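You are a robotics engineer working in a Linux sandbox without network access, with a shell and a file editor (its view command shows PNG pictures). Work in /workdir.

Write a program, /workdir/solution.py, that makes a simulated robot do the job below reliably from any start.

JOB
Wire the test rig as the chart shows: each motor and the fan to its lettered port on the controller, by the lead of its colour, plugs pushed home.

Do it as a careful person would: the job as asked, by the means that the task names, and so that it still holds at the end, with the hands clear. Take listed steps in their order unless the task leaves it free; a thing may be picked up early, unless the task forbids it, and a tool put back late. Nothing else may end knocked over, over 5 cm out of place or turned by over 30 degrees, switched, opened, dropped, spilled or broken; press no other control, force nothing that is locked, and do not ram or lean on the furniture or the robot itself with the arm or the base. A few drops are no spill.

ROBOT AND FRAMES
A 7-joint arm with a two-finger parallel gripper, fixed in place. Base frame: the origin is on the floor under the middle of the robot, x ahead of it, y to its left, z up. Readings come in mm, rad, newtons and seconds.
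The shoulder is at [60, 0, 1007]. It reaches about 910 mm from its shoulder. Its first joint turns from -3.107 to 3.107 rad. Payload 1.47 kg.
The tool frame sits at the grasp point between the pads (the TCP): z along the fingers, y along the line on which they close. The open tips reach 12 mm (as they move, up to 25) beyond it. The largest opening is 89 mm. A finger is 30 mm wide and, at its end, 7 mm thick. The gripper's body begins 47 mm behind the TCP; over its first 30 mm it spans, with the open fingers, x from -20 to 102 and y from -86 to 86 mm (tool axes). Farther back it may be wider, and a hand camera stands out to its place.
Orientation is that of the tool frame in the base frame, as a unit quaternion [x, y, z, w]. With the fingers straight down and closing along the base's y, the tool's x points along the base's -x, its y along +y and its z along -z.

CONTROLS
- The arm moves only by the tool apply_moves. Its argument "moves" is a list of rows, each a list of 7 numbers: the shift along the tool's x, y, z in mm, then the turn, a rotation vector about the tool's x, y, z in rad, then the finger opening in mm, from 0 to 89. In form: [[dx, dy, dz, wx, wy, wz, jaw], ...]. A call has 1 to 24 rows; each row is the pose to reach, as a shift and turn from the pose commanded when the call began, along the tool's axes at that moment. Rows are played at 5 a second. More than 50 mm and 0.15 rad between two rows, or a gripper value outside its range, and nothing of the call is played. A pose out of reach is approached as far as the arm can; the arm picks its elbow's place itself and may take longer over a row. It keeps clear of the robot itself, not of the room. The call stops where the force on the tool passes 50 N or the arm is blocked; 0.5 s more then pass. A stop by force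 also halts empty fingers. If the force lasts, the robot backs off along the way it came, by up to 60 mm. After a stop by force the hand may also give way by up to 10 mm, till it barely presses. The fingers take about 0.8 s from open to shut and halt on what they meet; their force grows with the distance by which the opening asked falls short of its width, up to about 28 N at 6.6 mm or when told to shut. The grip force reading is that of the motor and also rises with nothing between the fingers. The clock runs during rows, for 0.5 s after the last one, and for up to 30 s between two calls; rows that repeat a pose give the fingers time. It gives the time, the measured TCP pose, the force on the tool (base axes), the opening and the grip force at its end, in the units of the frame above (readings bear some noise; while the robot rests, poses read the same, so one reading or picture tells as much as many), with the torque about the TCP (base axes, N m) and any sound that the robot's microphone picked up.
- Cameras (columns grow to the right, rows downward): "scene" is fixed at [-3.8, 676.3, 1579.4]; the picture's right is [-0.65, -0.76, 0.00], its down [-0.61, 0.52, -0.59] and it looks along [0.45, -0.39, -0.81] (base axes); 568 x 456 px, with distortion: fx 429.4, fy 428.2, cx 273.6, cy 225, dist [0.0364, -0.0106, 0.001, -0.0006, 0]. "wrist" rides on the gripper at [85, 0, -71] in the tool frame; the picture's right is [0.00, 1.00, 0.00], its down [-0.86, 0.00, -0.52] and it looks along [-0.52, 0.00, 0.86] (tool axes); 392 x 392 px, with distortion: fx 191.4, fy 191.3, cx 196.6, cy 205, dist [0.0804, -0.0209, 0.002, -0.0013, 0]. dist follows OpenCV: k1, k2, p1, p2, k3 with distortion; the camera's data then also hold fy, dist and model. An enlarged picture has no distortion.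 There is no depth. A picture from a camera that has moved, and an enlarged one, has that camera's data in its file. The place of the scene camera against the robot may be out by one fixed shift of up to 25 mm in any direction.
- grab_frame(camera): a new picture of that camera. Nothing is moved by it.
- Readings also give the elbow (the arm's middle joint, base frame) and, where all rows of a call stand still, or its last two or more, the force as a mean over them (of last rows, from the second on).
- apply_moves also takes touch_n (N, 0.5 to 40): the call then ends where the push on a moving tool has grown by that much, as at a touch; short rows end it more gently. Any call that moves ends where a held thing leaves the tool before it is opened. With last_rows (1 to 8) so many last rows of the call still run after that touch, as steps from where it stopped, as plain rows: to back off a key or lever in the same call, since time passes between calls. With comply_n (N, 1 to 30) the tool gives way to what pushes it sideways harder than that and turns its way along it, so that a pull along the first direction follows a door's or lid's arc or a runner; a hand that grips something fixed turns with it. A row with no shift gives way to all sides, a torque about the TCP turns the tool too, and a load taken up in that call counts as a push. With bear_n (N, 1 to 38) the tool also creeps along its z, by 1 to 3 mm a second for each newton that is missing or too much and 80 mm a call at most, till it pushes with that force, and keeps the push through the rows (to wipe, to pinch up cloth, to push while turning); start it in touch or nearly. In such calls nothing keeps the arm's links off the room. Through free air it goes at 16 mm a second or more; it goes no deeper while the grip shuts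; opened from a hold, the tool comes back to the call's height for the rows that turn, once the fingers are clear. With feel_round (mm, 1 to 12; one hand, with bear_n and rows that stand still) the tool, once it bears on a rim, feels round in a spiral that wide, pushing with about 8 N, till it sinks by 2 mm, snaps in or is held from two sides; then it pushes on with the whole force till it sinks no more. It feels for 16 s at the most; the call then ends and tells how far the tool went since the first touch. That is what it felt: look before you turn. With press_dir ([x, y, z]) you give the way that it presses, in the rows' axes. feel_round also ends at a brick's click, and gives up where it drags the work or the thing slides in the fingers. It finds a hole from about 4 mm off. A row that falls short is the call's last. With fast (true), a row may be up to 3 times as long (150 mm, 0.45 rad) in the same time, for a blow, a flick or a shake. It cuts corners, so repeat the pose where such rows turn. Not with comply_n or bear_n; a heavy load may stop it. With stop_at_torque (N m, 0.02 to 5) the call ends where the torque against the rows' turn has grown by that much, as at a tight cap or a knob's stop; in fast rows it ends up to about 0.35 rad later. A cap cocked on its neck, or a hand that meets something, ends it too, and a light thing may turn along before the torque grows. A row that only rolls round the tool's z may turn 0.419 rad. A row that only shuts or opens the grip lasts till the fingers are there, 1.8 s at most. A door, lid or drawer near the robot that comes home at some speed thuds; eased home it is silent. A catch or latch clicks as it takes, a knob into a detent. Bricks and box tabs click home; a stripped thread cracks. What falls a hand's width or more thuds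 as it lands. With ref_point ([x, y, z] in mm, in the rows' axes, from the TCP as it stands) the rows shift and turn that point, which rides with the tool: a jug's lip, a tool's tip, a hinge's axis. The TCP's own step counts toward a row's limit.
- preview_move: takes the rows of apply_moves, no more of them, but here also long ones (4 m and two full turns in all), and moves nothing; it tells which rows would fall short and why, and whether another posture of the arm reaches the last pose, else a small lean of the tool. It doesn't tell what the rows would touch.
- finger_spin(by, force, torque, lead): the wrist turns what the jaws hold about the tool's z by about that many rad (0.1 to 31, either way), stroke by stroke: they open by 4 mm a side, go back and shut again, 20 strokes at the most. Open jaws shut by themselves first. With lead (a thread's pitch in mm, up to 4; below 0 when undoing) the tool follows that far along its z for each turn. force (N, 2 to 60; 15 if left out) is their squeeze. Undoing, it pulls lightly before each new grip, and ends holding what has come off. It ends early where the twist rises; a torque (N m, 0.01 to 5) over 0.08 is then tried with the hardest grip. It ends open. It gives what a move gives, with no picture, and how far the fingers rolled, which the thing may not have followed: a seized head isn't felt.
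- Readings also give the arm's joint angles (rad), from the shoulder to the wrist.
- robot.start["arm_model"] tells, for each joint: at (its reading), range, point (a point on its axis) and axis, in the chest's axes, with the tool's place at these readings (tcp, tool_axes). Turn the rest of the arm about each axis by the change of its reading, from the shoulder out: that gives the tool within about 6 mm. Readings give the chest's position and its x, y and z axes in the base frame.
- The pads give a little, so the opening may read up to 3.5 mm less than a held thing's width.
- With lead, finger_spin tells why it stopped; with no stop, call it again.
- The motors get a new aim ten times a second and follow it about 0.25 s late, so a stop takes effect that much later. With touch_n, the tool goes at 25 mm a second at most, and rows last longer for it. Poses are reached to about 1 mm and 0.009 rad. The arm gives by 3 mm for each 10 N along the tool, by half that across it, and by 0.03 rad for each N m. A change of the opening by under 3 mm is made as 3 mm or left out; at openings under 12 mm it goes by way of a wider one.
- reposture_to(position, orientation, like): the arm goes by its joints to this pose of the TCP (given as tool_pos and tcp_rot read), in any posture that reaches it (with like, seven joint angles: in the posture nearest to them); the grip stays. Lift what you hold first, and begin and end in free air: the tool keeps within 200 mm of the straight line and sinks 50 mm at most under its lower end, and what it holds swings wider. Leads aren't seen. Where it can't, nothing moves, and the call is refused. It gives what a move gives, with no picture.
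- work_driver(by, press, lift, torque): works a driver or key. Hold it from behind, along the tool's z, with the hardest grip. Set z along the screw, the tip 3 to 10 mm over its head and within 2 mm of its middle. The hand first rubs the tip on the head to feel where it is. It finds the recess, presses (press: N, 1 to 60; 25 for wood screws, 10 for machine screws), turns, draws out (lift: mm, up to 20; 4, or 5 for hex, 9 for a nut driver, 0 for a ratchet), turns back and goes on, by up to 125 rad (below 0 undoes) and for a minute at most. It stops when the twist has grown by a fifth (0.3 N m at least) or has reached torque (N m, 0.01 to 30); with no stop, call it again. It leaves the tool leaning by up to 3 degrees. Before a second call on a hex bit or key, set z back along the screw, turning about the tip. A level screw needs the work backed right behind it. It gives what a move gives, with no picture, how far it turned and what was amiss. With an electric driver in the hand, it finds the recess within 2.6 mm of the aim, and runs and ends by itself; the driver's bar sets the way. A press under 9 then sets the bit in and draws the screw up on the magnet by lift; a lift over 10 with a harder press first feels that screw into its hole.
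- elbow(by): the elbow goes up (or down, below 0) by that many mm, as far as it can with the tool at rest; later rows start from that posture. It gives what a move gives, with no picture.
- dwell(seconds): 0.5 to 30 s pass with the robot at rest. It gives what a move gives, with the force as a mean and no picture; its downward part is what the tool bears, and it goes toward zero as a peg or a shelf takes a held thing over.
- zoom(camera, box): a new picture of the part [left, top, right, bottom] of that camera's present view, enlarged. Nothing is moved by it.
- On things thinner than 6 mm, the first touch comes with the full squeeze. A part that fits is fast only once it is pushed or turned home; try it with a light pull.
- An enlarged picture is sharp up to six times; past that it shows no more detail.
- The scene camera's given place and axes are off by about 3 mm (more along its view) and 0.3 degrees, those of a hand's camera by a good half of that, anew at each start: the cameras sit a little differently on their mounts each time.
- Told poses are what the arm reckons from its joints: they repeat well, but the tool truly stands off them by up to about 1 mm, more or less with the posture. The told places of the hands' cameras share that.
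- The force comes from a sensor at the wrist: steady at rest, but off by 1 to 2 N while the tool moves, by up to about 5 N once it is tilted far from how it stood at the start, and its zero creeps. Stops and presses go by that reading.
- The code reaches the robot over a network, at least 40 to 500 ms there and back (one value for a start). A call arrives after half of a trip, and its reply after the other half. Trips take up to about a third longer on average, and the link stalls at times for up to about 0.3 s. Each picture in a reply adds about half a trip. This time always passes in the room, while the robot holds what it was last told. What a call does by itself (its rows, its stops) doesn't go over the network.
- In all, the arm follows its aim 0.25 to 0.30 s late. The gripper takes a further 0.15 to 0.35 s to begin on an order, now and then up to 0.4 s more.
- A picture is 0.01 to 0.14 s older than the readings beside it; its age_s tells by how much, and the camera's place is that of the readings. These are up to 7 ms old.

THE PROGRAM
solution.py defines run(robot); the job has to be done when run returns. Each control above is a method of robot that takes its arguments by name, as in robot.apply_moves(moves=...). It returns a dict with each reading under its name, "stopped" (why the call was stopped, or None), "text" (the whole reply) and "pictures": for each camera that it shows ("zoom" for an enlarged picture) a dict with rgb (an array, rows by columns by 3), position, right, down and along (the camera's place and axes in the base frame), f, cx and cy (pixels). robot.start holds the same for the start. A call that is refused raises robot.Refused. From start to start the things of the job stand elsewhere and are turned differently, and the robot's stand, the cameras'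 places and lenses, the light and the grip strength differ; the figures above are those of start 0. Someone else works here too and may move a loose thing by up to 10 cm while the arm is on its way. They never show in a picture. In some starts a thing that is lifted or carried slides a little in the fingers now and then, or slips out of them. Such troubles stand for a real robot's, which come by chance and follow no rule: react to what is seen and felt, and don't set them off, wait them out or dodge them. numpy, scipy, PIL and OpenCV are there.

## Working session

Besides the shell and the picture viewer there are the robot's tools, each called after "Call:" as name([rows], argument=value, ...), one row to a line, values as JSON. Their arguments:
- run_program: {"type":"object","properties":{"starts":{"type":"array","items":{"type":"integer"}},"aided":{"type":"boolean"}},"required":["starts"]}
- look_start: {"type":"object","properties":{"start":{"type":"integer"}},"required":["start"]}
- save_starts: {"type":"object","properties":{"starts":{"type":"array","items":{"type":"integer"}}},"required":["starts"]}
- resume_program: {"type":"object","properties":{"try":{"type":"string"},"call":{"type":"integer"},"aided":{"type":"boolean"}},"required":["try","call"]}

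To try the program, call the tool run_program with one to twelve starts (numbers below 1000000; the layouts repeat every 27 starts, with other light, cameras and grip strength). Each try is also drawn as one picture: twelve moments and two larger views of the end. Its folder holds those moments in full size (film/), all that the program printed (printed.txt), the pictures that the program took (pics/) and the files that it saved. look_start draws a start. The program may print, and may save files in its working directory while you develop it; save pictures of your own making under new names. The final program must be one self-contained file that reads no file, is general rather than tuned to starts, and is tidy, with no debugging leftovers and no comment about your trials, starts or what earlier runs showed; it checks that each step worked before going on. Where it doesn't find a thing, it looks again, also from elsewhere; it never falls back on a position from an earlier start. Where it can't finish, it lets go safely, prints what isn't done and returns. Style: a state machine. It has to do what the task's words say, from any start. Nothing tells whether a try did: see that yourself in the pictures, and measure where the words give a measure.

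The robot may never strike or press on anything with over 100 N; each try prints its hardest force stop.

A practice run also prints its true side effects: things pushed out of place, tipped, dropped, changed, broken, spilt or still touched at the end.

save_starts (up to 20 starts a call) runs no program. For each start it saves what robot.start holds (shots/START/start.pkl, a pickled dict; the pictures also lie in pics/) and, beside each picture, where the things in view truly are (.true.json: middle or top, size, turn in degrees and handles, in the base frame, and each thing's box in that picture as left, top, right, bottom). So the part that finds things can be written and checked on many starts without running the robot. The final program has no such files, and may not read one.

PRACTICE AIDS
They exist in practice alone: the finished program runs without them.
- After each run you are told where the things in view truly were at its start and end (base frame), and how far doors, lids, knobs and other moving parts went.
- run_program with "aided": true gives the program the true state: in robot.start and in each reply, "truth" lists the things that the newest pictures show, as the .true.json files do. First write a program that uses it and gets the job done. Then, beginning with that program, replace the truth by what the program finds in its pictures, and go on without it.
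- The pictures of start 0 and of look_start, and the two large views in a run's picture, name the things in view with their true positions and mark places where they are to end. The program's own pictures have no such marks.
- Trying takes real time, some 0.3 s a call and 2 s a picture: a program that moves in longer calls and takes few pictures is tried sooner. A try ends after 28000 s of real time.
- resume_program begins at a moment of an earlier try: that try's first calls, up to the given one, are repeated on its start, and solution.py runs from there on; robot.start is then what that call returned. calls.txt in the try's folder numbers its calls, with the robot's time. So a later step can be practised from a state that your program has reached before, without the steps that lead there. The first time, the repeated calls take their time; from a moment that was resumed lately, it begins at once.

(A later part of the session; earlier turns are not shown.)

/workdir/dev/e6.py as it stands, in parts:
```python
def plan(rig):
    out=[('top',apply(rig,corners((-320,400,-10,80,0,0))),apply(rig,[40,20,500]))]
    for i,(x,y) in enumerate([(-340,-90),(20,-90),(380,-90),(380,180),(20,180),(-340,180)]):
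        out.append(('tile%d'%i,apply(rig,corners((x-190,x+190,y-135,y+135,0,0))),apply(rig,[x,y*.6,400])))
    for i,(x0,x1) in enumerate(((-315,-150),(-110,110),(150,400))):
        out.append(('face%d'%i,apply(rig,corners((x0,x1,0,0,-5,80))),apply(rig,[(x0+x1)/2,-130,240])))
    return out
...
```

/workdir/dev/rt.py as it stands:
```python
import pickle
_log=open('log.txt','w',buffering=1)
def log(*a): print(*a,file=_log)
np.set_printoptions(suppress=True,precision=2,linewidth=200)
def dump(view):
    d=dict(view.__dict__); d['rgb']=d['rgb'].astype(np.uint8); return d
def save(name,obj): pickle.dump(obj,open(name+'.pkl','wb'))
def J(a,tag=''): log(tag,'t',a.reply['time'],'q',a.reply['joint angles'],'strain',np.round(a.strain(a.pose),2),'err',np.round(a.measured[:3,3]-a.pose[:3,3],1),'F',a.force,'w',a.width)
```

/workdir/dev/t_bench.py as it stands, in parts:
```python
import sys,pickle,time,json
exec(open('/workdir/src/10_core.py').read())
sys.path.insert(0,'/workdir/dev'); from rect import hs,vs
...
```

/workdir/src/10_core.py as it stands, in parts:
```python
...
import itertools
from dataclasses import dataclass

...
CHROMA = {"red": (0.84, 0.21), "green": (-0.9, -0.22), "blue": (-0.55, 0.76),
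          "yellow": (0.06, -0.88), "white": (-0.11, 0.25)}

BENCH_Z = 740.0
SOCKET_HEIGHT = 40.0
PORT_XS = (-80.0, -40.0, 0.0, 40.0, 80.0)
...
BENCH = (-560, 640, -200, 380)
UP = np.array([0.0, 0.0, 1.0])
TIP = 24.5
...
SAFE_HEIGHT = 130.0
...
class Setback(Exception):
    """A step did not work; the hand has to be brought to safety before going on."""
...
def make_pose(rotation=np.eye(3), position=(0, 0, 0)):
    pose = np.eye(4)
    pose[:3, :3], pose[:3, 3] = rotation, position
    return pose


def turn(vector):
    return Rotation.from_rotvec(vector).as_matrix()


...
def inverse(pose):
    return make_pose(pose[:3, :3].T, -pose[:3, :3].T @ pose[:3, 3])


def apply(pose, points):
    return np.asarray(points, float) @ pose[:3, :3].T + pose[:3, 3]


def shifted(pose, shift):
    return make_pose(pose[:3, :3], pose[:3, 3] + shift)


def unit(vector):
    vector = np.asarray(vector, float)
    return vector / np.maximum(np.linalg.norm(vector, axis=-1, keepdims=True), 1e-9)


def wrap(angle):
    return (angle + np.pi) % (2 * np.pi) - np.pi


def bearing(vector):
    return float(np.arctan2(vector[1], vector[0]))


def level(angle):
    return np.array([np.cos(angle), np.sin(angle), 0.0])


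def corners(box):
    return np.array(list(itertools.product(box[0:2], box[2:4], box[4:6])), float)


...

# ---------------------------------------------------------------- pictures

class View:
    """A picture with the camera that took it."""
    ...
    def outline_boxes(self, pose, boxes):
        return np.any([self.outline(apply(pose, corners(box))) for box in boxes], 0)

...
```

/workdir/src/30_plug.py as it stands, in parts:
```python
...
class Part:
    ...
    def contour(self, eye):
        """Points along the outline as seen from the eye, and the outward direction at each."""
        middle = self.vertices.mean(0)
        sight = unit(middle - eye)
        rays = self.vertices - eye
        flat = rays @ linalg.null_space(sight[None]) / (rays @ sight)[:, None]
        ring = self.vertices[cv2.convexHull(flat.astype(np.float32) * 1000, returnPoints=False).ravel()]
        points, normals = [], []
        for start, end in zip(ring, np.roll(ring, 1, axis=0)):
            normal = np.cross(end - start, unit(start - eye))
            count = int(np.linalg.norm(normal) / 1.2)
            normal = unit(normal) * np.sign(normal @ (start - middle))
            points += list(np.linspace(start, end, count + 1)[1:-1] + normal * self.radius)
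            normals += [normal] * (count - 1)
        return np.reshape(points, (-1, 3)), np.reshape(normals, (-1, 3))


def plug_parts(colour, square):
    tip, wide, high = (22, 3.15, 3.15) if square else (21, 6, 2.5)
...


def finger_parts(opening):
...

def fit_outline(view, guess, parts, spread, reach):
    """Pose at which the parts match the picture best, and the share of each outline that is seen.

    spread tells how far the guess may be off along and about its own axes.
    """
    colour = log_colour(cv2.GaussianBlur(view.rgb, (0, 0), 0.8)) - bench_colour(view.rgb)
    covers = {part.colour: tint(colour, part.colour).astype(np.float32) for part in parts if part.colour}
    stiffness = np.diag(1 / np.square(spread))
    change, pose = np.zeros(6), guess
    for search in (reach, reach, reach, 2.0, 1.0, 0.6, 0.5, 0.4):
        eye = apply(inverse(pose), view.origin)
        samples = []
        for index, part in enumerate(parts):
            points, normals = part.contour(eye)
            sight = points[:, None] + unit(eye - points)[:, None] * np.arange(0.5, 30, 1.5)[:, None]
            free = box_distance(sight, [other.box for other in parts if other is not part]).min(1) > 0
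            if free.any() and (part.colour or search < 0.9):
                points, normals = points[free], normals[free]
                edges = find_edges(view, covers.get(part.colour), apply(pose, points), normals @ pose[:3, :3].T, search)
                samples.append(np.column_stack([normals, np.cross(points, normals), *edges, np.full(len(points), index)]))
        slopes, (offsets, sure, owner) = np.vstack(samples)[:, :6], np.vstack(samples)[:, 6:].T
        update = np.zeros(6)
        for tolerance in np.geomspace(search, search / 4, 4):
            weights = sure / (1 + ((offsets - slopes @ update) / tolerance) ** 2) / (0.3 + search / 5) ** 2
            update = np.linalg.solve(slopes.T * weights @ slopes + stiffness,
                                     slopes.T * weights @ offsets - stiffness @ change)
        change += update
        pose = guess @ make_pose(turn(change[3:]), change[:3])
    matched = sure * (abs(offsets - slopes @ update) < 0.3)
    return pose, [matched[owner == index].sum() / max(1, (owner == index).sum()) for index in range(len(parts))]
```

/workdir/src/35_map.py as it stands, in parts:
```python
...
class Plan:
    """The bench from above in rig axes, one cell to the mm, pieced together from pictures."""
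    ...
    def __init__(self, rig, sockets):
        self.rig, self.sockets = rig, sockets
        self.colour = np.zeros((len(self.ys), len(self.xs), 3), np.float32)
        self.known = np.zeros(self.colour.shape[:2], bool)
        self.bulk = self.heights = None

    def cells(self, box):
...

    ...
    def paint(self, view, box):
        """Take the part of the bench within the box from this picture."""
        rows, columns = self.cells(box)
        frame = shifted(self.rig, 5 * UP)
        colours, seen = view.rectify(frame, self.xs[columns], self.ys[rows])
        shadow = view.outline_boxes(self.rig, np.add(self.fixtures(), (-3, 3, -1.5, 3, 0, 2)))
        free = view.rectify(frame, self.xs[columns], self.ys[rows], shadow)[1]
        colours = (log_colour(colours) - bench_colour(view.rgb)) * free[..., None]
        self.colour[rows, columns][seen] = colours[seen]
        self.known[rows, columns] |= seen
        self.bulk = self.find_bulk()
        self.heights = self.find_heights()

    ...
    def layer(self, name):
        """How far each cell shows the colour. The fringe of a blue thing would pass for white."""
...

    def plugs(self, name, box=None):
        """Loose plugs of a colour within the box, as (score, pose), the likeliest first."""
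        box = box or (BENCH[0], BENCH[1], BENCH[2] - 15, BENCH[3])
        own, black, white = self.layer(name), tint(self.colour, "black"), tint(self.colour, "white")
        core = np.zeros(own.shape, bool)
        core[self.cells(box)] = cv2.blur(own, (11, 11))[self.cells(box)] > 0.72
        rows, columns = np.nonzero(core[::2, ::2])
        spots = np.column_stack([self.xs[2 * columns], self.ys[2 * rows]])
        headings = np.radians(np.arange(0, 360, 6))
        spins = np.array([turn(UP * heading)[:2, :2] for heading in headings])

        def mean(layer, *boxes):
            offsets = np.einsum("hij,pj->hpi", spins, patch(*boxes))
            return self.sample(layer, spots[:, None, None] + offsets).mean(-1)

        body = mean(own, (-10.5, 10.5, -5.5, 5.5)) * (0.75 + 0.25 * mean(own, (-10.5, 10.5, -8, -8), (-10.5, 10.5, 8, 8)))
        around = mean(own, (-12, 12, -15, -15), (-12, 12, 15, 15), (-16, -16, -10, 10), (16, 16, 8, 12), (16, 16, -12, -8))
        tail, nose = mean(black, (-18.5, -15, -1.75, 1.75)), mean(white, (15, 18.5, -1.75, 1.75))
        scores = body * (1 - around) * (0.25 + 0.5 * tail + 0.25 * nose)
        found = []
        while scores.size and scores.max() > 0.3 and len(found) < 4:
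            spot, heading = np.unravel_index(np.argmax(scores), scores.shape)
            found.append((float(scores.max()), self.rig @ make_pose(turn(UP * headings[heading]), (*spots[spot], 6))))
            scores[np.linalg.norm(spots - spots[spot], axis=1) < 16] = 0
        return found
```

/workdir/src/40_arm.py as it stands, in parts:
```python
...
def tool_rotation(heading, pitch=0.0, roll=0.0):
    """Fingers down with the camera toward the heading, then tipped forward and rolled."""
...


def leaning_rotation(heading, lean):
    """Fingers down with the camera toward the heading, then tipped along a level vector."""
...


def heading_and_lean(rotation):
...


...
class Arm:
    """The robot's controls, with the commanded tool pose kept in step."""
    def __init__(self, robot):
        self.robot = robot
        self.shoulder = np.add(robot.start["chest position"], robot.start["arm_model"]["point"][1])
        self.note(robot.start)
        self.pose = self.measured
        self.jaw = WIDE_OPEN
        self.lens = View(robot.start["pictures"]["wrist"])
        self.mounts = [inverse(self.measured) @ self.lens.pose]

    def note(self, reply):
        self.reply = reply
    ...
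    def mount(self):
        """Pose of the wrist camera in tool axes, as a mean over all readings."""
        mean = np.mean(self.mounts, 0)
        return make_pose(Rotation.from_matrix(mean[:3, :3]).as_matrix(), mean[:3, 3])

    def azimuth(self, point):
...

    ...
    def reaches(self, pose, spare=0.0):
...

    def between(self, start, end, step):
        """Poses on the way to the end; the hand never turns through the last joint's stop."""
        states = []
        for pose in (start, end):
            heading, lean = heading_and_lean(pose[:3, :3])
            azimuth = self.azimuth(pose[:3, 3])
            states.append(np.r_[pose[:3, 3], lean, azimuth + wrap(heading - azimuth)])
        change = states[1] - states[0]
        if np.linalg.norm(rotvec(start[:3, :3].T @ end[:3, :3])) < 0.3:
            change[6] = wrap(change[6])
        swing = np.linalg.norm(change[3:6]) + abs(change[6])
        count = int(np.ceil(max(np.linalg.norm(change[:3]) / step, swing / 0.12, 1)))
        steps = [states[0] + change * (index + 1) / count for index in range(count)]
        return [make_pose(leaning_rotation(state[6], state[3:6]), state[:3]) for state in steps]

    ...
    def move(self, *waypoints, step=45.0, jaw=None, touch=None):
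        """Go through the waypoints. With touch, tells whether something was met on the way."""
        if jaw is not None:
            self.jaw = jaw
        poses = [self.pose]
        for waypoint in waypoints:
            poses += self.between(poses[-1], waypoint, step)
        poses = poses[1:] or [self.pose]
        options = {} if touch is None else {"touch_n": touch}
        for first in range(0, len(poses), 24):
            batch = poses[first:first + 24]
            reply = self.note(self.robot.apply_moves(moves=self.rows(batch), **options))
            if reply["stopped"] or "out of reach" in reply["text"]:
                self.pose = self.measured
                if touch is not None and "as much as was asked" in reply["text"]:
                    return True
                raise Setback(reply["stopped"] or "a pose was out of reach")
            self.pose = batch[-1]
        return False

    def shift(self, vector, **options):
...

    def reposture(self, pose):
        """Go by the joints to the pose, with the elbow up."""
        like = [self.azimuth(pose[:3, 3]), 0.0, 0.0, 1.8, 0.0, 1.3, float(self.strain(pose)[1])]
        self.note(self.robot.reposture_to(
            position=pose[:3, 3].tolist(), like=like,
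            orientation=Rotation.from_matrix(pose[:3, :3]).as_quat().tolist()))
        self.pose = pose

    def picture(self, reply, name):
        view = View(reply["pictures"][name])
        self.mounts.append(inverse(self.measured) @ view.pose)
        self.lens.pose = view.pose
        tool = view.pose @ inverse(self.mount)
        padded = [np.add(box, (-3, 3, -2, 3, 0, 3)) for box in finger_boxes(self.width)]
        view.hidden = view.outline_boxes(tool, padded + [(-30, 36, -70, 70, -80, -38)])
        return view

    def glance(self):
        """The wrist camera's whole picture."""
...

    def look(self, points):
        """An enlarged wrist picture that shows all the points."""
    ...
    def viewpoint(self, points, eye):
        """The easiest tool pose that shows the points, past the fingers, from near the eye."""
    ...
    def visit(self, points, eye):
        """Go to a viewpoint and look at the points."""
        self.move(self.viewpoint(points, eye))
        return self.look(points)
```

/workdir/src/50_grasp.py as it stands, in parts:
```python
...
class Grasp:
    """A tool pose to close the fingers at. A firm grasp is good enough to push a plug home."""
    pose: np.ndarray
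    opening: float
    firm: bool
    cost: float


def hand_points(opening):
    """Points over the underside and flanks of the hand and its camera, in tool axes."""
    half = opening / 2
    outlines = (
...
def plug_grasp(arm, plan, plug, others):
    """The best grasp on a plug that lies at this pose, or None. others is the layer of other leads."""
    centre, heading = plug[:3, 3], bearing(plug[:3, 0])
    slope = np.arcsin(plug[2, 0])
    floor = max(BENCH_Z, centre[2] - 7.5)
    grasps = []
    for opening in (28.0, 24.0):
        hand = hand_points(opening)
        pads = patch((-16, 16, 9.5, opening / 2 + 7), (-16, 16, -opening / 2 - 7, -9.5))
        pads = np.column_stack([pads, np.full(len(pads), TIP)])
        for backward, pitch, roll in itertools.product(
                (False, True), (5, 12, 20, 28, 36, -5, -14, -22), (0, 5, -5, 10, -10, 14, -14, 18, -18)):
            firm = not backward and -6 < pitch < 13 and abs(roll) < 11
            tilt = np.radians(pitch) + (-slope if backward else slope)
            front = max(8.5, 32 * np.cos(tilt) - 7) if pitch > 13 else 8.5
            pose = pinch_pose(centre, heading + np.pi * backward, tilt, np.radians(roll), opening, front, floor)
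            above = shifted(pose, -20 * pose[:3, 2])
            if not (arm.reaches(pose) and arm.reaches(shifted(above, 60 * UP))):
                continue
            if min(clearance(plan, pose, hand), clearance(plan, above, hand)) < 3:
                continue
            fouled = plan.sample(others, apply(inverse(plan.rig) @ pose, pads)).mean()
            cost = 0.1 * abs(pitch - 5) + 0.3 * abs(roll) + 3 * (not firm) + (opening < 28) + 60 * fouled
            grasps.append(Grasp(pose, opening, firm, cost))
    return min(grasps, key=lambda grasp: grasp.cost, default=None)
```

View /workdir/v/a.png

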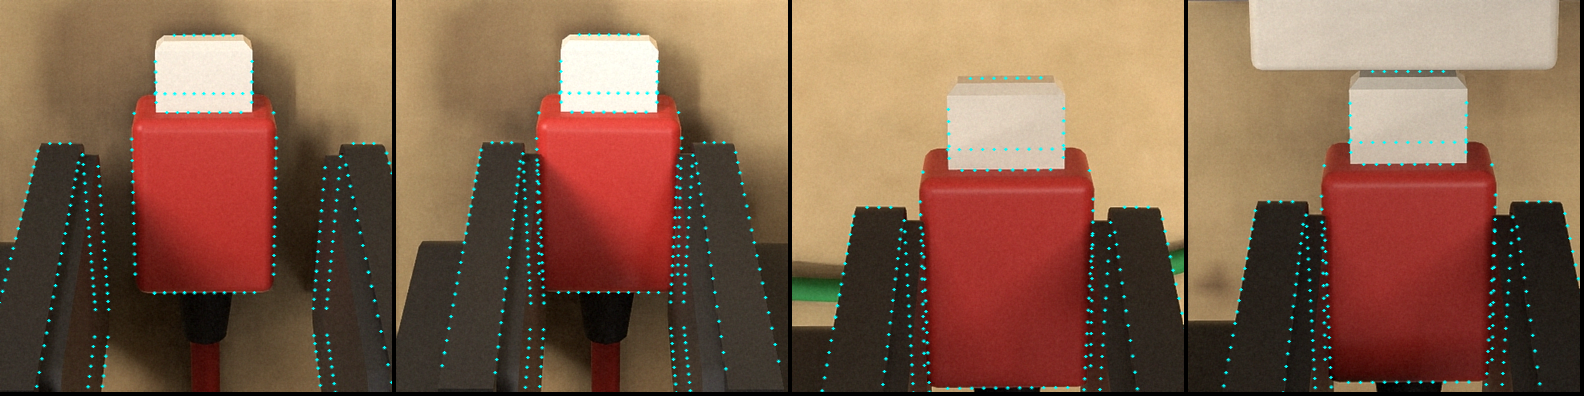

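```bash
cd /workdir && python3 - <<'E'
import re
def sub(f,a,b,n=1):
    s=open(f).read(); assert a in s,(f,a); open(f,'w').write(s.replace(a,b,n))
f='src/30_plug.py'
sub(f,"def fit_outline(view, guess, parts, spread, reach):","def fit_outline(view, guess, parts, spread, reach, screens=()):")
sub(f,"    spread tells how far the guess may be off along and about its own axes.","    spread tells how far the guess may be off along and about its own axes; screens are boxes\n    in those axes that hide what is behind them.")
sub(f,"[other.box for other in parts if other is not part])","[*screens, *(other.box for other in parts if other is not part)])")
sub(f,"np.linalg.norm(normal) / 1.2)","np.linalg.norm(normal) / 0.7)")
sub(f,"(0.3 + search / 5) ** 2","(0.35 + search / 4) ** 2")
f='src/10_core.py'
sub(f,'''
BENCH_Z = 740.0''','''LEAD_LENGTH = {"red": 513, "green": 358, "blue": 358, "yellow": 513, "white": 563}

BENCH_Z = 740.0''')
sub(f,"from dataclasses import dataclass","from dataclasses import dataclass, field")
f='src/35_map.py'
sub(f,"        self.bulk = self.heights = None\n","        self.fresh = self.known.copy()\n        self.bulk = self.heights = None\n")
sub(f,"        self.known[rows, columns] |= seen\n","        self.known[rows, columns] |= seen\n        self.fresh[rows, columns] |= seen\n")
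sub(f,'''    def plugs(self, name, box=None):
        """Loose plugs of a colour within the box, as (score, pose), the likeliest first."""
        box = box or (BENCH[0], BENCH[1], BENCH[2] - 15, BENCH[3])
''','''    def clutter(self, name):
        """How far each cell is taken up by a lead of another colour."""
        return np.max([self.layer(other) for other in CHROMA if other != name], 0)

    def plugs(self, name):
        """Poses of the loose plugs of a colour in the fresh part of the plan, the likeliest first."""
''')
sub(f,'''        core = np.zeros(own.shape, bool)
        core[self.cells(box)] = cv2.blur(own, (11, 11))[self.cells(box)] > 0.72
''','''        core = (cv2.blur(own, (11, 11)) > 0.72) & self.fresh & (self.ys[:, None] > BENCH[2] - 10)
''')
sub(f,"scores.max() > 0.3 and","scores.max() > 0.5 and")
sub(f,"found.append((float(scores.max()), self.rig @ make_pose(turn(UP * headings[heading]), (*spots[spot], 6))))","found.append(self.rig @ make_pose(turn(UP * headings[heading]), (*spots[spot], 6)))")
f='src/40_arm.py'
sub(f,'''        self.mounts = [inverse(self.measured) @ self.lens.pose]
''','''        self.mounts = [inverse(self.measured) @ self.lens.pose]
        self.lens_error = np.zeros(3)
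''')
sub(f,"make_pose(Rotation.from_matrix(mean[:3, :3]).as_matrix(), mean[:3, 3])","make_pose(Rotation.from_matrix(mean[:3, :3]).as_matrix(), mean[:3, 3] - self.lens_error)")
sub(f,'''        self.lens.pose = view.pose
        tool = view.pose @ inverse(self.mount)
''','''        view.pose = shifted(view.pose, -self.measured[:3, :3] @ self.lens_error)
        self.pose = view.pose @ inverse(self.mount)
''')
sub(f,"view.outline_boxes(tool, padded","view.outline_boxes(self.pose, padded")
sub(f,'''    def between(self''','''    def stance(self, position, heading):
        """The most upright pose that reaches the position, or None."""
        outward = level(self.azimuth(position))
        for lean in sorted(range(-30, 76, 3), key=abs):
            pose = make_pose(leaning_rotation(heading, outward * np.radians(lean)), position)
            if self.reaches(pose, 15):
                return pose
        return None

    def between(self''')
sub(f,'''    def reposture(self''','''    def raised(self, pose, height):
        """The pose lifted to a height over the bench, leaning more where it has to."""
        lifted = shifted(pose, UP * max(0, BENCH_Z + height - pose[2, 3]))
        if self.reaches(lifted):
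            return lifted
        upright = self.stance(lifted[:3, 3], heading_and_lean(pose[:3, :3])[0])
        return pose if upright is None else upright

    def travel(self, pose, **options):
        """Go to the pose by way of a safe height."""
        height = max(SAFE_HEIGHT, self.pose[2, 3] - BENCH_Z, pose[2, 3] - BENCH_Z)
        self.move(self.raised(self.pose, SAFE_HEIGHT), self.raised(pose, min(height, 250)), pose, **options)

    def reposture(self''')
sub(f,"        self.move(self.viewpoint(points, eye))","        self.travel(self.viewpoint(points, eye))")
sub(f,'''        for waypoint in waypoints:
            poses += self.between(poses[-1], waypoint, step)
''','''        for waypoint in waypoints:
            if not np.allclose(poses[-1], waypoint):
                poses += self.between(poses[-1], waypoint, step)
''')
E
cat > src/60_job.py <<'E'


# ---------------------------------------------------------------- the job

TILES = [(x - 190, x + 190, y - 135, y + 135) for y in (-90, 180) for x in (-340, 20, 380)]
FACES = ((-315, -150), (-110, 110), (150, 400))


@dataclass
class Lead:
    """A lead with its two sockets, from left to right, and where its loose plugs were last seen."""
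    colour: str
    sockets: list
    plugs: list = field(default_factory=list)
    setbacks: int = 0

    @property
    def empty(self):
        return [socket for socket in self.sockets if not socket.filled]

    @property
    def parts(self):
        return plug_parts(self.colour, self.sockets[0].square)


class Job:
    """The state machine. Each state is a method that returns the next one."""

    def __init__(self, robot):
        self.robot, self.arm = robot, Arm(robot)
        self.rig = self.plan = self.lead = self.held = None
        self.leads = []

    def local(self, point):
        return apply(inverse(self.rig), point)

    def heading(self, angle):
        return bearing(self.rig[:3, 0]) + angle

    def find_rig(self):
        rough, _ = find_rig(View(self.robot.grab_frame(camera="scene")["pictures"]["scene"]))
        self.arm.reposture(self.arm.viewpoint(apply(rough, corners((-320, 400, -10, 80, 0, 0))), apply(rough, [40, 20, 500])))
        self.rig, score = find_rig(self.arm.glance())
        if score < 0.75:
            raise Setback("the rig was not found")
        return self.calibrate

    def calibrate(self):
        """Find where the wrist camera truly sits, from the fingers as seen against the bench."""
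        arm = self.arm
        arm.travel(arm.stance(apply(self.rig, [100, -110, 150]), self.heading(0)), jaw=30.0)
        view = arm.look(apply(arm.pose, corners((0, 16, -27, 27, 5, 30))))
        fingers, seen = fit_outline(view, arm.pose, finger_parts(arm.width), (3, 3, 3, 1e-4, 1e-4, 1e-4), 6)
        arm.lens_error += apply(inverse(arm.pose), fingers[:3, 3])
        return self.read_rig

    def read_rig(self):
        views = [self.arm.visit(apply(self.rig, corners((left, right, 0, 0, -5, 80))),
                                apply(self.rig, [(left + right) / 2, -130, 240])) for left, right in FACES]
        self.rig, sockets = read_rig(self.rig, views)
        sockets.sort(key=lambda socket: self.local(socket.place)[0])
        self.leads = [Lead(colour, [socket for socket in sockets if socket.colour == colour]) for colour in CHROMA]
        self.plan = Plan(self.rig, sockets)
        return self.survey

    def refresh(self, tile):
        if self.plan.fresh[self.plan.cells(tile)].mean() < 0.9:
            eye = [np.mean(tile[:2]), 0.6 * np.mean(tile[2:]), 400]
            self.plan.paint(self.arm.visit(apply(self.rig, corners((*tile, 0, 0))), apply(self.rig, eye)), tile)

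    def survey(self):
        for tile in TILES[2::-1] + TILES[3:]:
            self.refresh(tile)
        for lead in self.leads:
            lead.plugs = self.plan.plugs(lead.colour)[:len(lead.empty)]

    def sight_plug(self, plug, doubt):
        """Look closely at a loose plug that lies within doubt mm of this pose."""
        view = self.arm.look(apply(plug, corners((-18 - doubt, 22 + doubt, -9 - doubt, 9 + doubt, 0, 0))))
        pose, (body, nose) = fit_outline(view, plug, self.lead.parts, (doubt, doubt, 1.5, 0.08, 0.08, 0.15), doubt)
        if body < 0.4:
            raise Setback("the plug is not where it was")
        return pose

    def sight_held(self):
        """Look at the plug between the fingers and note how it sits there."""
        arm = self.arm
        view = arm.look(apply(arm.pose @ self.held, corners((-15, 24, -10, 10, 0, 0))))
        front = apply(inverse(self.held), [16, 0, TIP])[0] + 1
        pads = [(-40, front, -20, -7.5, -20, 20), (-40, front, 7.5, 20, -20, 20)]
        pose, (body, nose) = fit_outline(view, arm.pose @ self.held, self.lead.parts, (3, 1, 3, 0.02, 0.15, 0.03), 4, pads)
        self.held = inverse(arm.pose) @ pose

    def take(self, plug):
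        arm, clutter = self.arm, self.plan.clutter(self.lead.colour)
        grasp = plug_grasp(arm, self.plan, plug, clutter)
        arm.travel(grasp.above(90), jaw=grasp.opening)
        plug = self.sight_plug(plug, 8)
        grasp = plug_grasp(arm, self.plan, plug, clutter)
        arm.move(grasp.above(35), jaw=grasp.opening)
        plug = self.sight_plug(plug, 3)
        grasp = plug_grasp(arm, self.plan, plug, clutter)
        arm.move(grasp.above(16), jaw=grasp.opening)
        if arm.move(grasp.pose, touch=6):
            arm.shift(1.5 * UP)
        plug = self.sight_plug(plug, 3)
        self.plan.fresh[:] = False
        arm.move(jaw=0.0)
        self.held = squared(inverse(arm.pose) @ plug)
        arm.move(grasp.above(20), grasp.above(60))
        self.sight_held()
        return grasp

    def entry(self, socket, gap):
        """Tool pose that holds the plug in line with the socket, gap mm short of home."""
        plug = make_pose(turn(UP * self.heading(np.pi / 2)), socket.place - (12 + gap) * self.rig[:3, 1])
        return plug @ inverse(self.held)

    def sight_socket(self, socket):
        arm = self.arm
        rotation = tool_rotation(self.heading(np.pi / 2), np.radians(22))
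        lines = [(UP[None] / 0.7, [(BENCH_Z + SOCKET_HEIGHT) / 0.7])]
        for side in (-30, 30):
            eye = socket.place + self.rig[:3, :3] @ [side, -80, 150]
            pose = make_pose(rotation, eye - rotation @ arm.mount[:3, 3])
            (arm.travel if side < 0 else arm.move)(pose)
            view = arm.look(socket.place + corners((-18, 18, -18, 18, 0, 0)))
            spot, score = match_socket(view, self.rig, socket, (6, 8))
            across = linalg.null_space(unit(spot - view.origin)[None]).T / 0.2
            lines.append((across, across @ spot))
        socket.place = np.linalg.lstsq(*map(np.concatenate, zip(*lines)), rcond=None)[0]
E
cat >> src/50_grasp.py <<'E'


def squared(held):
    """Pose of a plug in tool axes once the pads have closed on it and set it straight."""
    across = np.array([0.0, 1.0, 0.0])
    flank = held[:3, 1 + np.argmax(abs(held[1, 1:3]))]
    return make_pose(turn(np.cross(flank * np.sign(flank[1]), across)) @ held[:3, :3], held[:3, 3] * (1 - across))
E
python3 - <<'E'
def sub(f,a,b,n=1):
    s=open(f).read(); assert a in s,(f,a); open(f,'w').write(s.replace(a,b,n))
f='/workdir/src/50_grasp.py'
sub(f,'''    cost: float
''','''    cost: float

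    def above(self, height):
        """The pose on the way in: along the fingers for the last 20 mm, straight down before that."""
        return shifted(self.pose, -min(height, 20) * self.pose[:3, 2] + max(height - 20, 0) * UP)
''')
sub(f,"front = max(8.5, 32 * np.cos(tilt) - 7) if pitch > 13 else 8.5","front = 32 * np.cos(tilt) - 7 if pitch > 13 else 6.5")
E
cat > dev/trace.py <<'E'
import time as _time
_views=[]
def _fmt(p,job):
    q=inverse(job.rig)@p
    return '(%.1f %.1f %.1f h%.1f up%.1f roll%.1f)'%(*q[:3,3],np.degrees(bearing(q[:3,0])),np.degrees(np.arcsin(np.clip(q[2,0],-1,1))),np.degrees(np.arctan2(q[2,1],q[2,2])))
_fit=fit_outline
JOB=[None]
def fit_outline(view,guess,parts,spread,reach,screens=()):
    pose,seen=_fit(view,guess,parts,spread,reach,screens)
    n=len(_views); _views.append(0); j=JOB[0]
    ok,jpg=cv2.imencode('.png',view.rgb.astype(np.uint8)); d=dump(view); d['rgb']=jpg; d['hidden']=None
    save('fit%03d'%n,dict(view=d,guess=guess,parts=[(p.vertices,p.radius,p.colour) for p in parts],spread=spread,reach=reach,screens=screens,pose=pose,seen=seen,tool=j.arm.pose))
    r=inverse(j.arm.pose)@pose
    log('   fit%03d'%n,parts[0].colour,_fmt(pose,j),'moved',(inverse(guess)@pose)[:3,3],'intool',r[:3,3],'pitch %.1f'%np.degrees(np.arctan2(r[2,0],r[0,0])),'seen',np.round(seen,2))
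    return pose,seen
_match=match_socket
def match_socket(view,rig,socket,search):
    spot,score=_match(view,rig,socket,search)
    if search[0]<10: log('   socket',apply(inverse(rig),spot),'%.2f'%score)
    return spot,score
_note=Arm.note
def note(self,reply):
    if reply.get('stopped') or 'heard' in reply['text']: log('   !!',reply['time'],reply.get('stopped'),[l for l in reply['text'].split('\n') if 'heard' in l])
    return _note(self,reply)
Arm.note=note
_init=Job.__init__
def init(self,robot): JOB[0]=self; _init(self,robot)
Job.__init__=init
def truth(job,colour=None,cam='scene'):
    r=job.robot.grab_frame(camera=cam)
    out=[]
    for t in r.get('truth',[]):
        if 'plug' in t['name'] and (colour is None or colour in t['name']):
            out.append('%s %s yaw%d tilt%s ftz%s'%(t['name'][0],np.round(job.local(t['centre'])),np.degrees(wrap(np.radians(t.get('yaw',0)+90)-job.heading(0))),t.get('tilt'),t.get('foot_top_z')))
    log('   TRUTH t=%.1f'%job.arm.reply['time'],'tool',_fmt(job.arm.pose,job),'|',' | '.join(out))
E
cat > dev/e8.py <<'E'
def push(j,socket):
    a=j.arm
    j.sight_socket(socket); log('socket',j.local(socket.place))
    a.move(shifted(j.entry(socket,37),25*UP),j.entry(socket,37))
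    j.sight_held()
    a.move(j.entry(socket,12),step=15)
    for gap in np.arange(6,-14,-2.):
        a.move(j.entry(socket,gap))
        g=-j.local((a.measured@j.held)[:3,3])[1]-12; F=a.force@j.rig[:3,:3]
        log('  gap',gap,'is %.1f'%g,F)
        if -F[1]>(30 if g<6 else 15) or 'snap' in a.reply['text']: break
    a.move(j.entry(socket,g)); log('relaxed',a.force@j.rig[:3,:3]); a.move(jaw=26.); a.shift(90*UP)
    truth(j,j.lead.colour)
def hoist(j,other,spot_x,side,flip=False):
    a=j.arm; Ln=LEAD_LENGTH[j.lead.colour]
    h=heading_and_lean(a.pose[:3,:3])[0]
    o=j.local(other[:3,3]); rx=j.local(a.shoulder)[0]
    for t in np.linspace(.15,1,12):
        G=np.array([o[0]+t*(rx-o[0]),o[1]+t*(140-o[1]),Ln+95]); top=a.stance(apply(j.rig,G),h)
        if top is not None: break
    p0=a.raised(a.pose,130)[:3,3]
    a.move(a.raised(a.pose,130),*[a.stance(p0+(top[:3,3]-p0)*t,h) for t in np.linspace(.2,1,5)],step=35)
    for k in range(3): truth(j,j.lead.colour)
    h2=j.heading(np.pi if (side>0)!=flip else 0)
    if flip: h2=j.heading(0 if side>0 else np.pi)
    x0=spot_x-side*(0 if flip else 50)
    P=lambda x,y,z,hh=h2: a.stance(apply(j.rig,[x,y,z]),hh)
    a.move(P(x0-side*100,-110,Ln+95),P(x0,-110,Ln+30),step=25)
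    for k in range(3): truth(j,j.lead.colour); a.robot.dwell(seconds=.5)
    a.robot.grab_frame(camera='wrist')
    for s in (30,60,100,160,250,Ln-110):
        a.move(P(x0-side*s,-110,Ln+20-s),step=20); truth(j,j.lead.colour)
def run(robot):
    j=Job(robot); s=j.find_rig
    while s: s=s()
    log('lens',j.arm.lens_error)
    for l in j.leads: log(l.colour,[_fmt(p,j) for p in l.plugs],[j.local(s.place) for s in l.sockets])
    truth(j)
    for colour,flip in (('yellow',True),('white',False)):
        j.lead=l=[l for l in j.leads if l.colour==colour][0]
        for t in TILES: j.refresh(t)
        l.plugs=sorted(j.plan.plugs(colour)[:2],key=lambda p:j.local(p[:3,3])[0])
        j.take(l.plugs[0])
        hoist(j,l.plugs[1],400,1,flip)
        push(j,l.sockets[0]); l.sockets[0].filled=True
        j.refresh(TILES[2]); p=j.plan.plugs(colour); log([_fmt(q,j) for q in p])
        j.take(p[0]); push(j,l.sockets[1]); l.sockets[1].filled=True
E
dev/build.sh dev/rt.py dev/trace.py dev/e8.py
```

```text
(no output)
```

Call:
run_program(starts=[2,7], aided=true)

```text
start 2: the program ran to its end; ended at 244 s after 194 calls; force stops 0; side effects: none; picture: runs/013_start2/film.png
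truly, at the start (base frame, mm): red lead middle [329.0, 228.0, 742.0]; red plug middle [127.0, 386.0, 746.0], turned 52.0 degrees; red plug middle [530.0, 70.0, 746.0], turned -128.0 degrees; green lead middle [123.0, 435.0, 743.0]; green plug middle [-5.0, 560.0, 746.0], turned 46.0 degrees; green plug middle [251.0, 309.0, 746.0], turned -134.0 degrees; blue lead middle [505.0, 143.0, 743.0]; blue plug middle [388.0, 278.0, 746.0], turned 41.0 degrees; blue plug middle [623.0, 8.0, 746.0], turned -139.0 degrees; yellow lead middle [474.0, 442.0, 743.0]; yellow plug middle [288.0, 619.0, 746.0], turned 46.0 degrees; yellow plug middle [660.0, 265.0, 746.0], turned -134.0 degrees; white lead middle [539.0, 427.0, 742.0]; white plug middle [335.0, 622.0, 746.0], turned 46.0 degrees; white plug middle [743.0, 232.0, 746.0], turned -134.0 degrees
truly, at the end (base frame, mm): red lead middle [327.0, 226.0, 743.0]; red plug middle [127.0, 386.0, 746.0], turned 52.0 degrees; red plug middle [530.0, 70.0, 746.0], turned -128.0 degrees; green lead middle [123.0, 435.0, 743.0]; green plug middle [-5.0, 560.0, 746.0], turned 46.0 degrees; green plug middle [251.0, 309.0, 746.0], turned -134.0 degrees; blue lead middle [505.0, 143.0, 743.0]; blue plug middle [388.0, 278.0, 746.0], turned 41.0 degrees; blue plug middle [623.0, 8.0, 746.0], turned -139.0 degrees; yellow lead middle [393.0, 183.0, 760.0]; yellow plug middle [355.0, 363.0, 780.0], turned -46.0 degrees; yellow plug middle [579.0, 140.0, 780.0], turned 135.0 degrees; white lead middle [424.0, 131.0, 748.0]; white plug middle [384.0, 335.0, 780.0], turned -45.0 degrees; white plug middle [643.0, 59.0, 747.0], turned -66.0 degrees

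start 7: the program crashed; ended at 264 s after 191 calls; force stops 0; side effects: none; picture: runs/013_start7/film.png
truly, at the start (base frame, mm): red lead middle [475.0, -91.0, 742.0]; red plug middle [487.0, 165.0, 746.0], turned -3.0 degrees; red plug middle [463.0, -347.0, 746.0], turned 177.0 degrees; green lead middle [402.0, 8.0, 743.0]; green plug middle [395.0, 187.0, 746.0], turned 2.0 degrees; green plug middle [408.0, -170.0, 746.0], turned -178.0 degrees; blue lead middle [388.0, -334.0, 743.0]; blue plug middle [354.0, -158.0, 746.0], turned 11.0 degrees; blue plug middle [423.0, -510.0, 746.0], turned -169.0 degrees; yellow lead middle [625.0, -199.0, 743.0]; yellow plug middle [627.0, 58.0, 746.0], turned 0.0 degrees; yellow plug middle [623.0, -455.0, 746.0], turned 180.0 degrees; white lead middle [693.0, -172.0, 742.0]; white plug middle [703.0, 110.0, 746.0], turned -2.0 degrees; white plug middle [682.0, -453.0, 746.0], turned 178.0 degrees
truly, at the end (base frame, mm): red lead middle [475.0, -91.0, 742.0]; red plug middle [487.0, 165.0, 746.0], turned -3.0 degrees; red plug middle [463.0, -347.0, 746.0], turned 177.0 degrees; green lead middle [409.0, 9.0, 743.0]; green plug middle [396.0, 187.0, 746.0], turned 2.0 degrees; green plug middle [439.0, -167.0, 746.0], turned -167.0 degrees; blue lead middle [388.0, -334.0, 743.0]; blue plug middle [354.0, -158.0, 746.0], turned 11.0 degrees; blue plug middle [424.0, -510.0, 746.0], turned -168.0 degrees; yellow lead middle [411.0, -301.0, 760.0]; yellow plug middle [508.0, -461.0, 781.0], turned 92.0 degrees; white lead middle [345.0, -297.0, 744.0]; white plug middle [376.0, -533.0, 746.0], turned -151.0 degrees
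Traceback (most recent call last):
  File "solution.py", line 1058, in run
    j.take(p[0]); push(j,l.sockets[1]); l.sockets[1].filled=True
                  ~~~~^^^^^^^^^^^^^^^^
  File "solution.py", line 1014, in push
    j.sight_socket(socket); log('socket',j.local(socket.place))
    ~~~~~~~~~~~~~~^^^^^^^^
  File "solution.py", line 960, in sight_socket
    (arm.travel if side < 0 else arm.move)(pose)
    ~~~~~~~~~~~~~~~~~~~~~~~~~~~~~~~~~~~~~~^^^^^^
  File "solution.py", line 693, in travel
    self.move(self.raised(self.pose, SAFE_HEIGHT), self.raised(pose, min(height, 250)), pose, **options)
    ~~~~~~~~~^^^^^^^^^^^^^^^^^^^^^^^^^^^^^^^^^^^^^^^^^^^^^^^^^^^^^^^^^^^^^^^^^^^^^^^^^^^^^^^^^^^^^^^^^^^
  File "solution.py", line 675, in move
    raise Setback(reply["stopped"] or "a pose was out of reach")
<run_path>.Setback: stopped in row 1: the held thing left the tool; the commanded pose is now the measured one
```

```bash
cd /workdir && cut -c1-210 runs/013_start2/log.txt | awk '!/^  gap/ || NR%1==0' | head -150
```

```text
   fit000 black (100.7 -110.5 150.0 h0.1 up-0.1 roll179.7) moved [ 0.21 -0.15  0.02] intool [ 0.21 -0.15  0.02] pitch 0.0 seen [0.43 0.36 0.43 0.3 ]
lens [ 0.21 -0.15  0.02]
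red ['(-218.0 -158.0 6.0 h-168.0 up0.0 roll0.0)', '(288.0 -96.0 6.0 h-0.0 up0.0 roll0.0)'] [array([-274.14,   -0.32,   40.  ]), array([39.83,  0.15, 40.  ])]
green ['(-436.0 -128.0 6.0 h180.0 up0.0 roll0.0)', '(-80.0 -124.0 6.0 h-0.0 up0.0 roll0.0)'] [array([-189.53,   -0.39,   40.  ]), array([-79.66,   0.37,  40.  ])]
blue ['(40.0 -50.0 6.0 h180.0 up0.0 roll0.0)', '(398.0 -72.0 6.0 h-0.0 up0.0 roll0.0)'] [array([79.57,  0.05, 40.  ]), array([190.55,  -0.36,  40.  ])]
yellow ['(-268.0 122.0 6.0 h180.0 up0.0 roll0.0)', '(242.0 134.0 6.0 h-0.0 up0.0 roll0.0)'] [array([-39.78,   0.38,  40.  ]), array([275.12,  -0.15,  40.  ])]
white ['(324.0 170.0 6.0 h-0.0 up0.0 roll0.0)', '(-238.0 156.0 6.0 h-174.0 up0.0 roll0.0)'] [array([ 0.04,  0.31, 40.  ]), array([364.75,  -0.05,  40.  ])]
   TRUTH t=39.8 tool (363.2 54.5 304.2 h72.5 up20.0 roll-179.7) | r [-218. -158.    6.] yaw-172 tilt90 ftz[740.0, 752.0] | r [290. -95.   6.] yaw7 tilt90 ftz[740.0, 752.0] | g [-435. -129.    6.] yaw-178 tilt90
   fit001 yellow (-269.2 120.6 5.6 h-178.4 up1.3 roll-0.6) moved [ 1.21  1.38 -0.42] intool [  7.39  -2.93 108.16] pitch 3.5 seen [1. 1.]
   fit002 yellow (-269.5 120.8 5.2 h-178.4 up1.1 roll-0.0) moved [ 0.25 -0.19 -0.37] intool [ 8.79  0.01 56.92] pitch 4.9 seen [0.98 1.  ]
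   fit003 yellow (-269.0 121.0 5.1 h-178.6 up0.3 roll0.5) moved [-0.45 -0.15 -0.08] intool [ 9.04  0.88 22.44] pitch 5.8 seen [0.9 1. ]
   fit004 yellow (-267.0 121.6 65.7 h-178.5 up0.6 roll-0.2) moved [ 0.1   0.06 -0.12] intool [ 9.13 -0.06 22.57] pitch 5.5 seen [0.97 0.98]
   TRUTH t=58.6 tool (206.9 134.9 608.0 h176.0 up-13.6 roll136.7) | y [205. 149. 590.] yaw-171 tilt72 ftz[1313.0, 1347.0] | y [358. 149. 140.] yaw-40 tilt9 ftz[858.0, 903.0]
   TRUTH t=58.6 tool (206.9 134.9 608.0 h176.0 up-13.6 roll136.7) | y [205. 149. 590.] yaw-171 tilt72 ftz[1313.0, 1346.0] | y [356. 148. 140.] yaw-41 tilt13 ftz[857.0, 902.0]
   TRUTH t=58.6 tool (206.9 134.9 608.0 h176.0 up-13.6 roll136.7) | y [205. 149. 590.] yaw-171 tilt72 ftz[1313.0, 1346.0] | y [349. 147. 138.] yaw-41 tilt9 ftz[855.0, 900.0]
   TRUTH t=67.9 tool (400.0 -110.0 543.0 h-1.4 up13.0 roll-167.5) | y [ 414. -106.  522.] yaw2 tilt97 ftz[1251.0, 1272.0] | y [397. -79.  41.] yaw177 tilt7 ftz[759.0, 803.0]
   TRUTH t=67.9 tool (400.0 -110.0 543.0 h-1.4 up13.0 roll-167.5) | y [ 414. -106.  522.] yaw2 tilt97 ftz[1251.0, 1272.0] | y [ 384. -138.   41.] yaw-178 tilt8 ftz[759.0, 803.0]
   TRUTH t=67.9 tool (400.0 -110.0 543.0 h-1.4 up13.0 roll-167.5) | y [ 414. -106.  522.] yaw2 tilt97 ftz[1251.0, 1272.0] | y [ 317. -108.   43.] yaw-178 tilt3 ftz[761.0, 804.0]
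   TRUTH t=73.1 tool (370.0 -110.0 503.0 h-0.4 up6.3 roll-173.6) | y [ 382. -109.  480.] yaw1 tilt90 ftz[1213.0, 1227.0] | y [ 357. -139.   19.] yaw177 tilt32 ftz[737.0, 781.0]
   TRUTH t=74.5 tool (340.0 -110.0 473.0 h-0.0 up0.0 roll180.0) | y [ 349. -111.  449.] yaw0 tilt84 ftz[1181.0, 1197.0] | y [ 349. -138.   14.] yaw168 tilt54 ftz[737.0, 771.0]
   TRUTH t=76.7 tool (300.0 -110.0 433.0 h0.0 up0.0 roll180.0) | y [ 308. -111.  410.] yaw0 tilt84 ftz[1142.0, 1158.0] | y [ 345. -137.    9.] yaw168 tilt74 ftz[738.0, 761.0]
   TRUTH t=78.6 tool (240.0 -110.0 373.0 h0.0 up0.0 roll180.0) | y [ 248. -110.  350.] yaw0 tilt84 ftz[1082.0, 1098.0] | y [ 343. -137.    6.] yaw168 tilt90 ftz[740.0, 752.0]
   TRUTH t=80.8 tool (150.0 -110.0 283.0 h-0.0 up0.0 roll180.0) | y [ 158. -111.  260.] yaw0 tilt84 ftz[992.0, 1008.0] | y [ 343. -137.    6.] yaw168 tilt90 ftz[740.0, 752.0]
   TRUTH t=83.8 tool (-3.0 -110.0 130.0 h0.0 up0.0 roll180.0) | y [   4. -110.  107.] yaw0 tilt84 ftz[839.0, 856.0] | y [ 343. -137.    6.] yaw168 tilt90 ftz[740.0, 752.0]
   socket [-40.09   0.38  38.95] 0.92
   socket [-39.91   0.38  38.4 ] 0.93
socket [-39.96   0.15  39.15]
   fit005 yellow (-39.4 -49.8 39.7 h90.0 up-1.4 roll-0.1) moved [-0.1  -0.08 -0.15] intool [ 9.02  0.01 22.71] pitch 7.1 seen [1.   0.96]
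  gap 6.0 is 7.0 [ 0.15 -3.96  2.4 ]
  gap 4.0 is 6.5 [ 0.02 -6.93  3.3 ]
  gap 2.0 is 5.1 [ 1.23 -9.97  5.5 ]
  gap 0.0 is 4.7 [  1.23 -11.81   6.  ]
   !! 97.4 None ['heard: snap']
  gap -2.0 is 0.6 [ 0.23 -7.99  3.5 ]
relaxed [-0.21 -0.78 -0.9 ]
   TRUTH t=101.0 tool (-40.0 -24.2 150.6 h90.0 up7.1 roll180.0) | y [-41. -12.  40.] yaw90 tilt90 ftz[774.0, 786.0] | y [ 349. -138.    6.] yaw166 tilt90 ftz[740.0, 752.0]
['(346.0 -138.0 6.0 h-18.0 up0.0 roll0.0)']
   fit006 yellow (348.5 -137.8 5.5 h-14.0 up0.8 roll-0.8) moved [ 2.33  1.01 -0.48] intool [  6.53  -0.85 112.1 ] pitch 4.3 seen [1. 1.]
   fit007 yellow (349.3 -137.7 5.8 h-14.2 up0.6 roll-0.3) moved [0.76 0.21 0.3 ] intool [ 7.2  -1.12 56.78] pitch 5.2 seen [0.99 1.  ]
   fit008 yellow (349.7 -137.8 5.6 h-14.4 up0.6 roll0.4) moved [ 0.39 -0.02 -0.19] intool [ 9.95  0.56 21.94] pitch 4.7 seen [0.89 1.  ]
   fit009 yellow (347.9 -137.9 65.2 h-14.4 up1.4 roll-0.1) moved [-0.06  0.16 -0.09] intool [ 9.89 -0.16 22.02] pitch 4.5 seen [0.98 0.93]
   socket [274.38  -0.15  40.32] 0.99
   socket [275.13  -0.15  40.97] 0.99
socket [274.7    0.54  39.39]
   fit010 yellow (273.9 -48.6 39.7 h90.1 up-0.7 roll0.2) moved [-0.03 -0.08 -0.08] intool [ 9.86 -0.08 22.1 ] pitch 4.9 seen [0.99 0.92]
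  gap 6.0 is 7.1 [ 0.29 -3.25  1.4 ]
  gap 4.0 is 7.0 [ 0.09 -6.01  2.5 ]
  gap 2.0 is 6.7 [ -1.67 -10.61   4.7 ]
  gap 0.0 is 4.3 [ -2.24 -10.75   4.5 ]
  gap -2.0 is 3.8 [ -2.87 -13.65   7.1 ]
  gap -4.0 is 3.4 [ -3.42 -16.34   6.9 ]
   !! 132.1 None ['heard: snap']
  gap -6.0 is -0.5 [ -2.66 -12.45   5.8 ]
relaxed [ 0.29 -1.27 -0.6 ]
   TRUTH t=136.5 tool (274.9 -22.7 150.6 h90.3 up4.9 roll-180.0) | y [-41. -12.  40.] yaw89 tilt90 ftz[774.0, 786.0] | y [275. -11.  40.] yaw-89 tilt90 ftz[774.0, 786.0]
   fit011 white (-238.1 154.5 4.5 h-178.5 up0.9 roll0.2) moved [ 2.15 -0.51 -1.49] intool [  5.83   2.11 110.8 ] pitch 4.0 seen [0.93 0.92]
   fit012 white (-237.6 156.0 5.1 h-178.5 up0.1 roll0.4) moved [-0.61 -1.5   0.63] intool [ 7.82  0.46 58.29] pitch 5.9 seen [0.93 0.94]
   fit013 white (-237.7 156.1 5.1 h-178.9 up0.0 roll0.7) moved [ 0.1  -0.03 -0.02] intool [10.05  0.01 22.34] pitch 5.2 seen [0.76 0.96]
   fit014 white (-236.5 155.7 64.8 h-178.5 up-0.6 roll0.1) moved [-0.34  0.17 -0.57] intool [ 9.66 -0.17 22.88] pitch 5.4 seen [0.44 0.85]
   TRUTH t=178.2 tool (274.9 165.5 658.0 h168.7 up-20.9 roll119.1) | w [273. 190. 644.] yaw-157 tilt66 ftz[1365.0, 1402.0] | w [314. 186. 136.] yaw-61 tilt6 ftz[853.0, 898.0]
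   TRUTH t=178.2 tool (274.9 165.5 658.0 h168.7 up-20.9 roll119.1) | w [274. 189. 644.] yaw-157 tilt66 ftz[1365.0, 1402.0] | w [334. 179. 136.] yaw-61 tilt3 ftz[854.0, 898.0]
   TRUTH t=178.2 tool (274.9 165.5 658.0 h168.7 up-20.9 roll119.1) | w [274. 189. 644.] yaw-157 tilt66 ftz[1365.0, 1402.0] | w [356. 171. 136.] yaw-62 tilt1 ftz[855.0, 898.0]
   TRUTH t=182.8 tool (350.0 -110.0 593.0 h177.4 up-16.1 roll161.9) | w [349. -98. 569.] yaw-176 tilt69 ftz[1294.0, 1325.0] | w [443. -61.  61.] yaw-32 tilt6 ftz[778.0, 823.0]
   TRUTH t=182.8 tool (350.0 -110.0 593.0 h177.4 up-16.1 roll161.9) | w [348. -99. 570.] yaw-176 tilt69 ftz[1294.0, 1326.0] | w [402. -88.  58.] yaw-36 tilt5 ftz[776.0, 820.0]
   TRUTH t=182.8 tool (350.0 -110.0 593.0 h177.4 up-16.1 roll161.9) | w [348. -99. 570.] yaw-176 tilt69 ftz[1294.0, 1326.0] | w [ 388. -172.   62.] yaw-41 tilt8 ftz[779.0, 824.0]
   TRUTH t=188.2 tool (320.0 -110.0 553.0 h179.4 up-7.7 roll170.8) | w [ 315. -103.  531.] yaw-178 tilt77 ftz[1259.0, 1282.0] | w [ 388. -113.   21.] yaw-30 tilt16 ftz[738.0, 785.0]
   TRUTH t=189.7 tool (290.0 -110.0 523.0 h180.0 up-1.8 roll177.6) | w [ 283. -105.  501.] yaw-179 tilt83 ftz[1232.0, 1250.0] | w [ 392. -123.   18.] yaw-29 tilt46 ftz[735.0, 780.0]
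   TRUTH t=191.3 tool (250.0 -110.0 483.0 h180.0 up0.0 roll180.0) | w [ 242. -107.  461.] yaw-179 tilt85 ftz[1194.0, 1209.0] | w [ 374. -131.   12.] yaw-34 tilt72 ftz[737.0, 767.0]
   TRUTH t=193.1 tool (190.0 -110.0 423.0 h180.0 up0.0 roll180.0) | w [ 181. -107.  401.] yaw-179 tilt85 ftz[1133.0, 1149.0] | w [ 371. -132.    9.] yaw49 tilt90 ftz[740.0, 758.0]
   TRUTH t=196.1 tool (100.0 -110.0 333.0 h180.0 up0.0 roll180.0) | w [  93. -108.  312.] yaw-179 tilt85 ftz[1044.0, 1060.0] | w [ 372. -133.    9.] yaw55 tilt90 ftz[740.0, 758.0]
   TRUTH t=199.9 tool (-103.0 -110.0 130.0 h180.0 up0.0 roll180.0) | w [-112. -110.  109.] yaw-179 tilt85 ftz[841.0, 857.0] | w [ 367. -122.    6.] yaw33 tilt90 ftz[740.0, 752.0]
   socket [ 0.12  0.31 38.9 ] 0.94
   socket [-0.01  0.31 38.92] 0.95
socket [ 0.06 -0.07 39.64]
   fit015 white (-0.4 -48.3 40.2 h89.8 up3.7 roll0.1) moved [ 0.64 -0.01  0.67] intool [10.36 -0.16 22.27] pitch 1.7 seen [0.35 0.86]
  gap 6.0 is 7.7 [-0.13 -3.96  1.6 ]
  gap 4.0 is 6.9 [-0.13 -5.8   2.6 ]
  gap 2.0 is 5.7 [-0.19 -7.14  3.6 ]
  gap 0.0 is 4.7 [ -0.26 -10.47   5.4 ]
  gap -2.0 is 4.1 [ -0.25 -13.44   6.7 ]
   !! 213.6 None ['heard: snap']
  gap -4.0 is 0.2 [ 0.16 -8.2   3.3 ]
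relaxed [-1.63  1.91 -1.8 ]
   TRUTH t=216.9 tool (0.1 -23.3 151.6 h89.8 up1.7 roll179.8) | w [ -1. -12.  40.] yaw90 tilt90 ftz[774.0, 786.0] | w [ 367. -122.    6.] yaw33 tilt90 ftz[740.0, 752.0]
['(364.0 -124.0 6.0 h30.0 up0.0 roll0.0)']
   fit016 white (366.7 -122.8 5.8 h33.2 up0.8 roll-0.8) moved [ 2.98 -0.32 -0.2 ] intool [  7.41  -0.88 111.16] pitch 4.1 seen [0.84 0.97]
   fit017 white (366.9 -122.9 5.6 h33.0 up4.4 roll-0.1) moved [ 0.07 -0.18 -0.2 ] intool [ 7.94  0.39 57.1 ] pitch 1.2 seen [0.8  0.83]
   fit018 white (366.7 -123.3 5.1 h32.9 up4.1 roll0.2) moved [-0.4  -0.2  -0.46] intool [ 9.13  0.01 24.3 ] pitch 5.4 seen [0.8  0.81]
   fit019 white (364.0 -124.4 65.7 h33.3 up4.7 roll-0.2) moved [0.4  0.14 0.37] intool [ 9.56 -0.14 23.98] pitch 4.9 seen [0.6  0.83]
   socket [364.48  -0.05  39.54] 0.99
   socket [364.61  -0.05  40.31] 0.99
socket [364.48   0.01  39.81]
   fit020 white (364.3 -52.2 42.8 h89.7 up0.5 roll-0.1) moved [-3.3   0.01  2.34] intool [ 6.47 -0.14 21.36] pitch 4.8 seen [0.35 0.44]
  gap 6.0 is 12.9 [ -2.52 -12.03   3.9 ]
  gap 4.0 is 12.7 [ -3.35 -16.13   5.6 ]
relaxed [ 0.57 -0.42 -0.1 ]
   TRUTH t=244.0 tool (364.7 -32.9 150.6 h90.2 up4.8 roll-180.0) | w [ -1. -12.  40.] yaw90 tilt90 ftz[774.0, 786.0] | w [377. -23.   7.] yaw69 tilt86 ftz[739.0, 754.0]
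```

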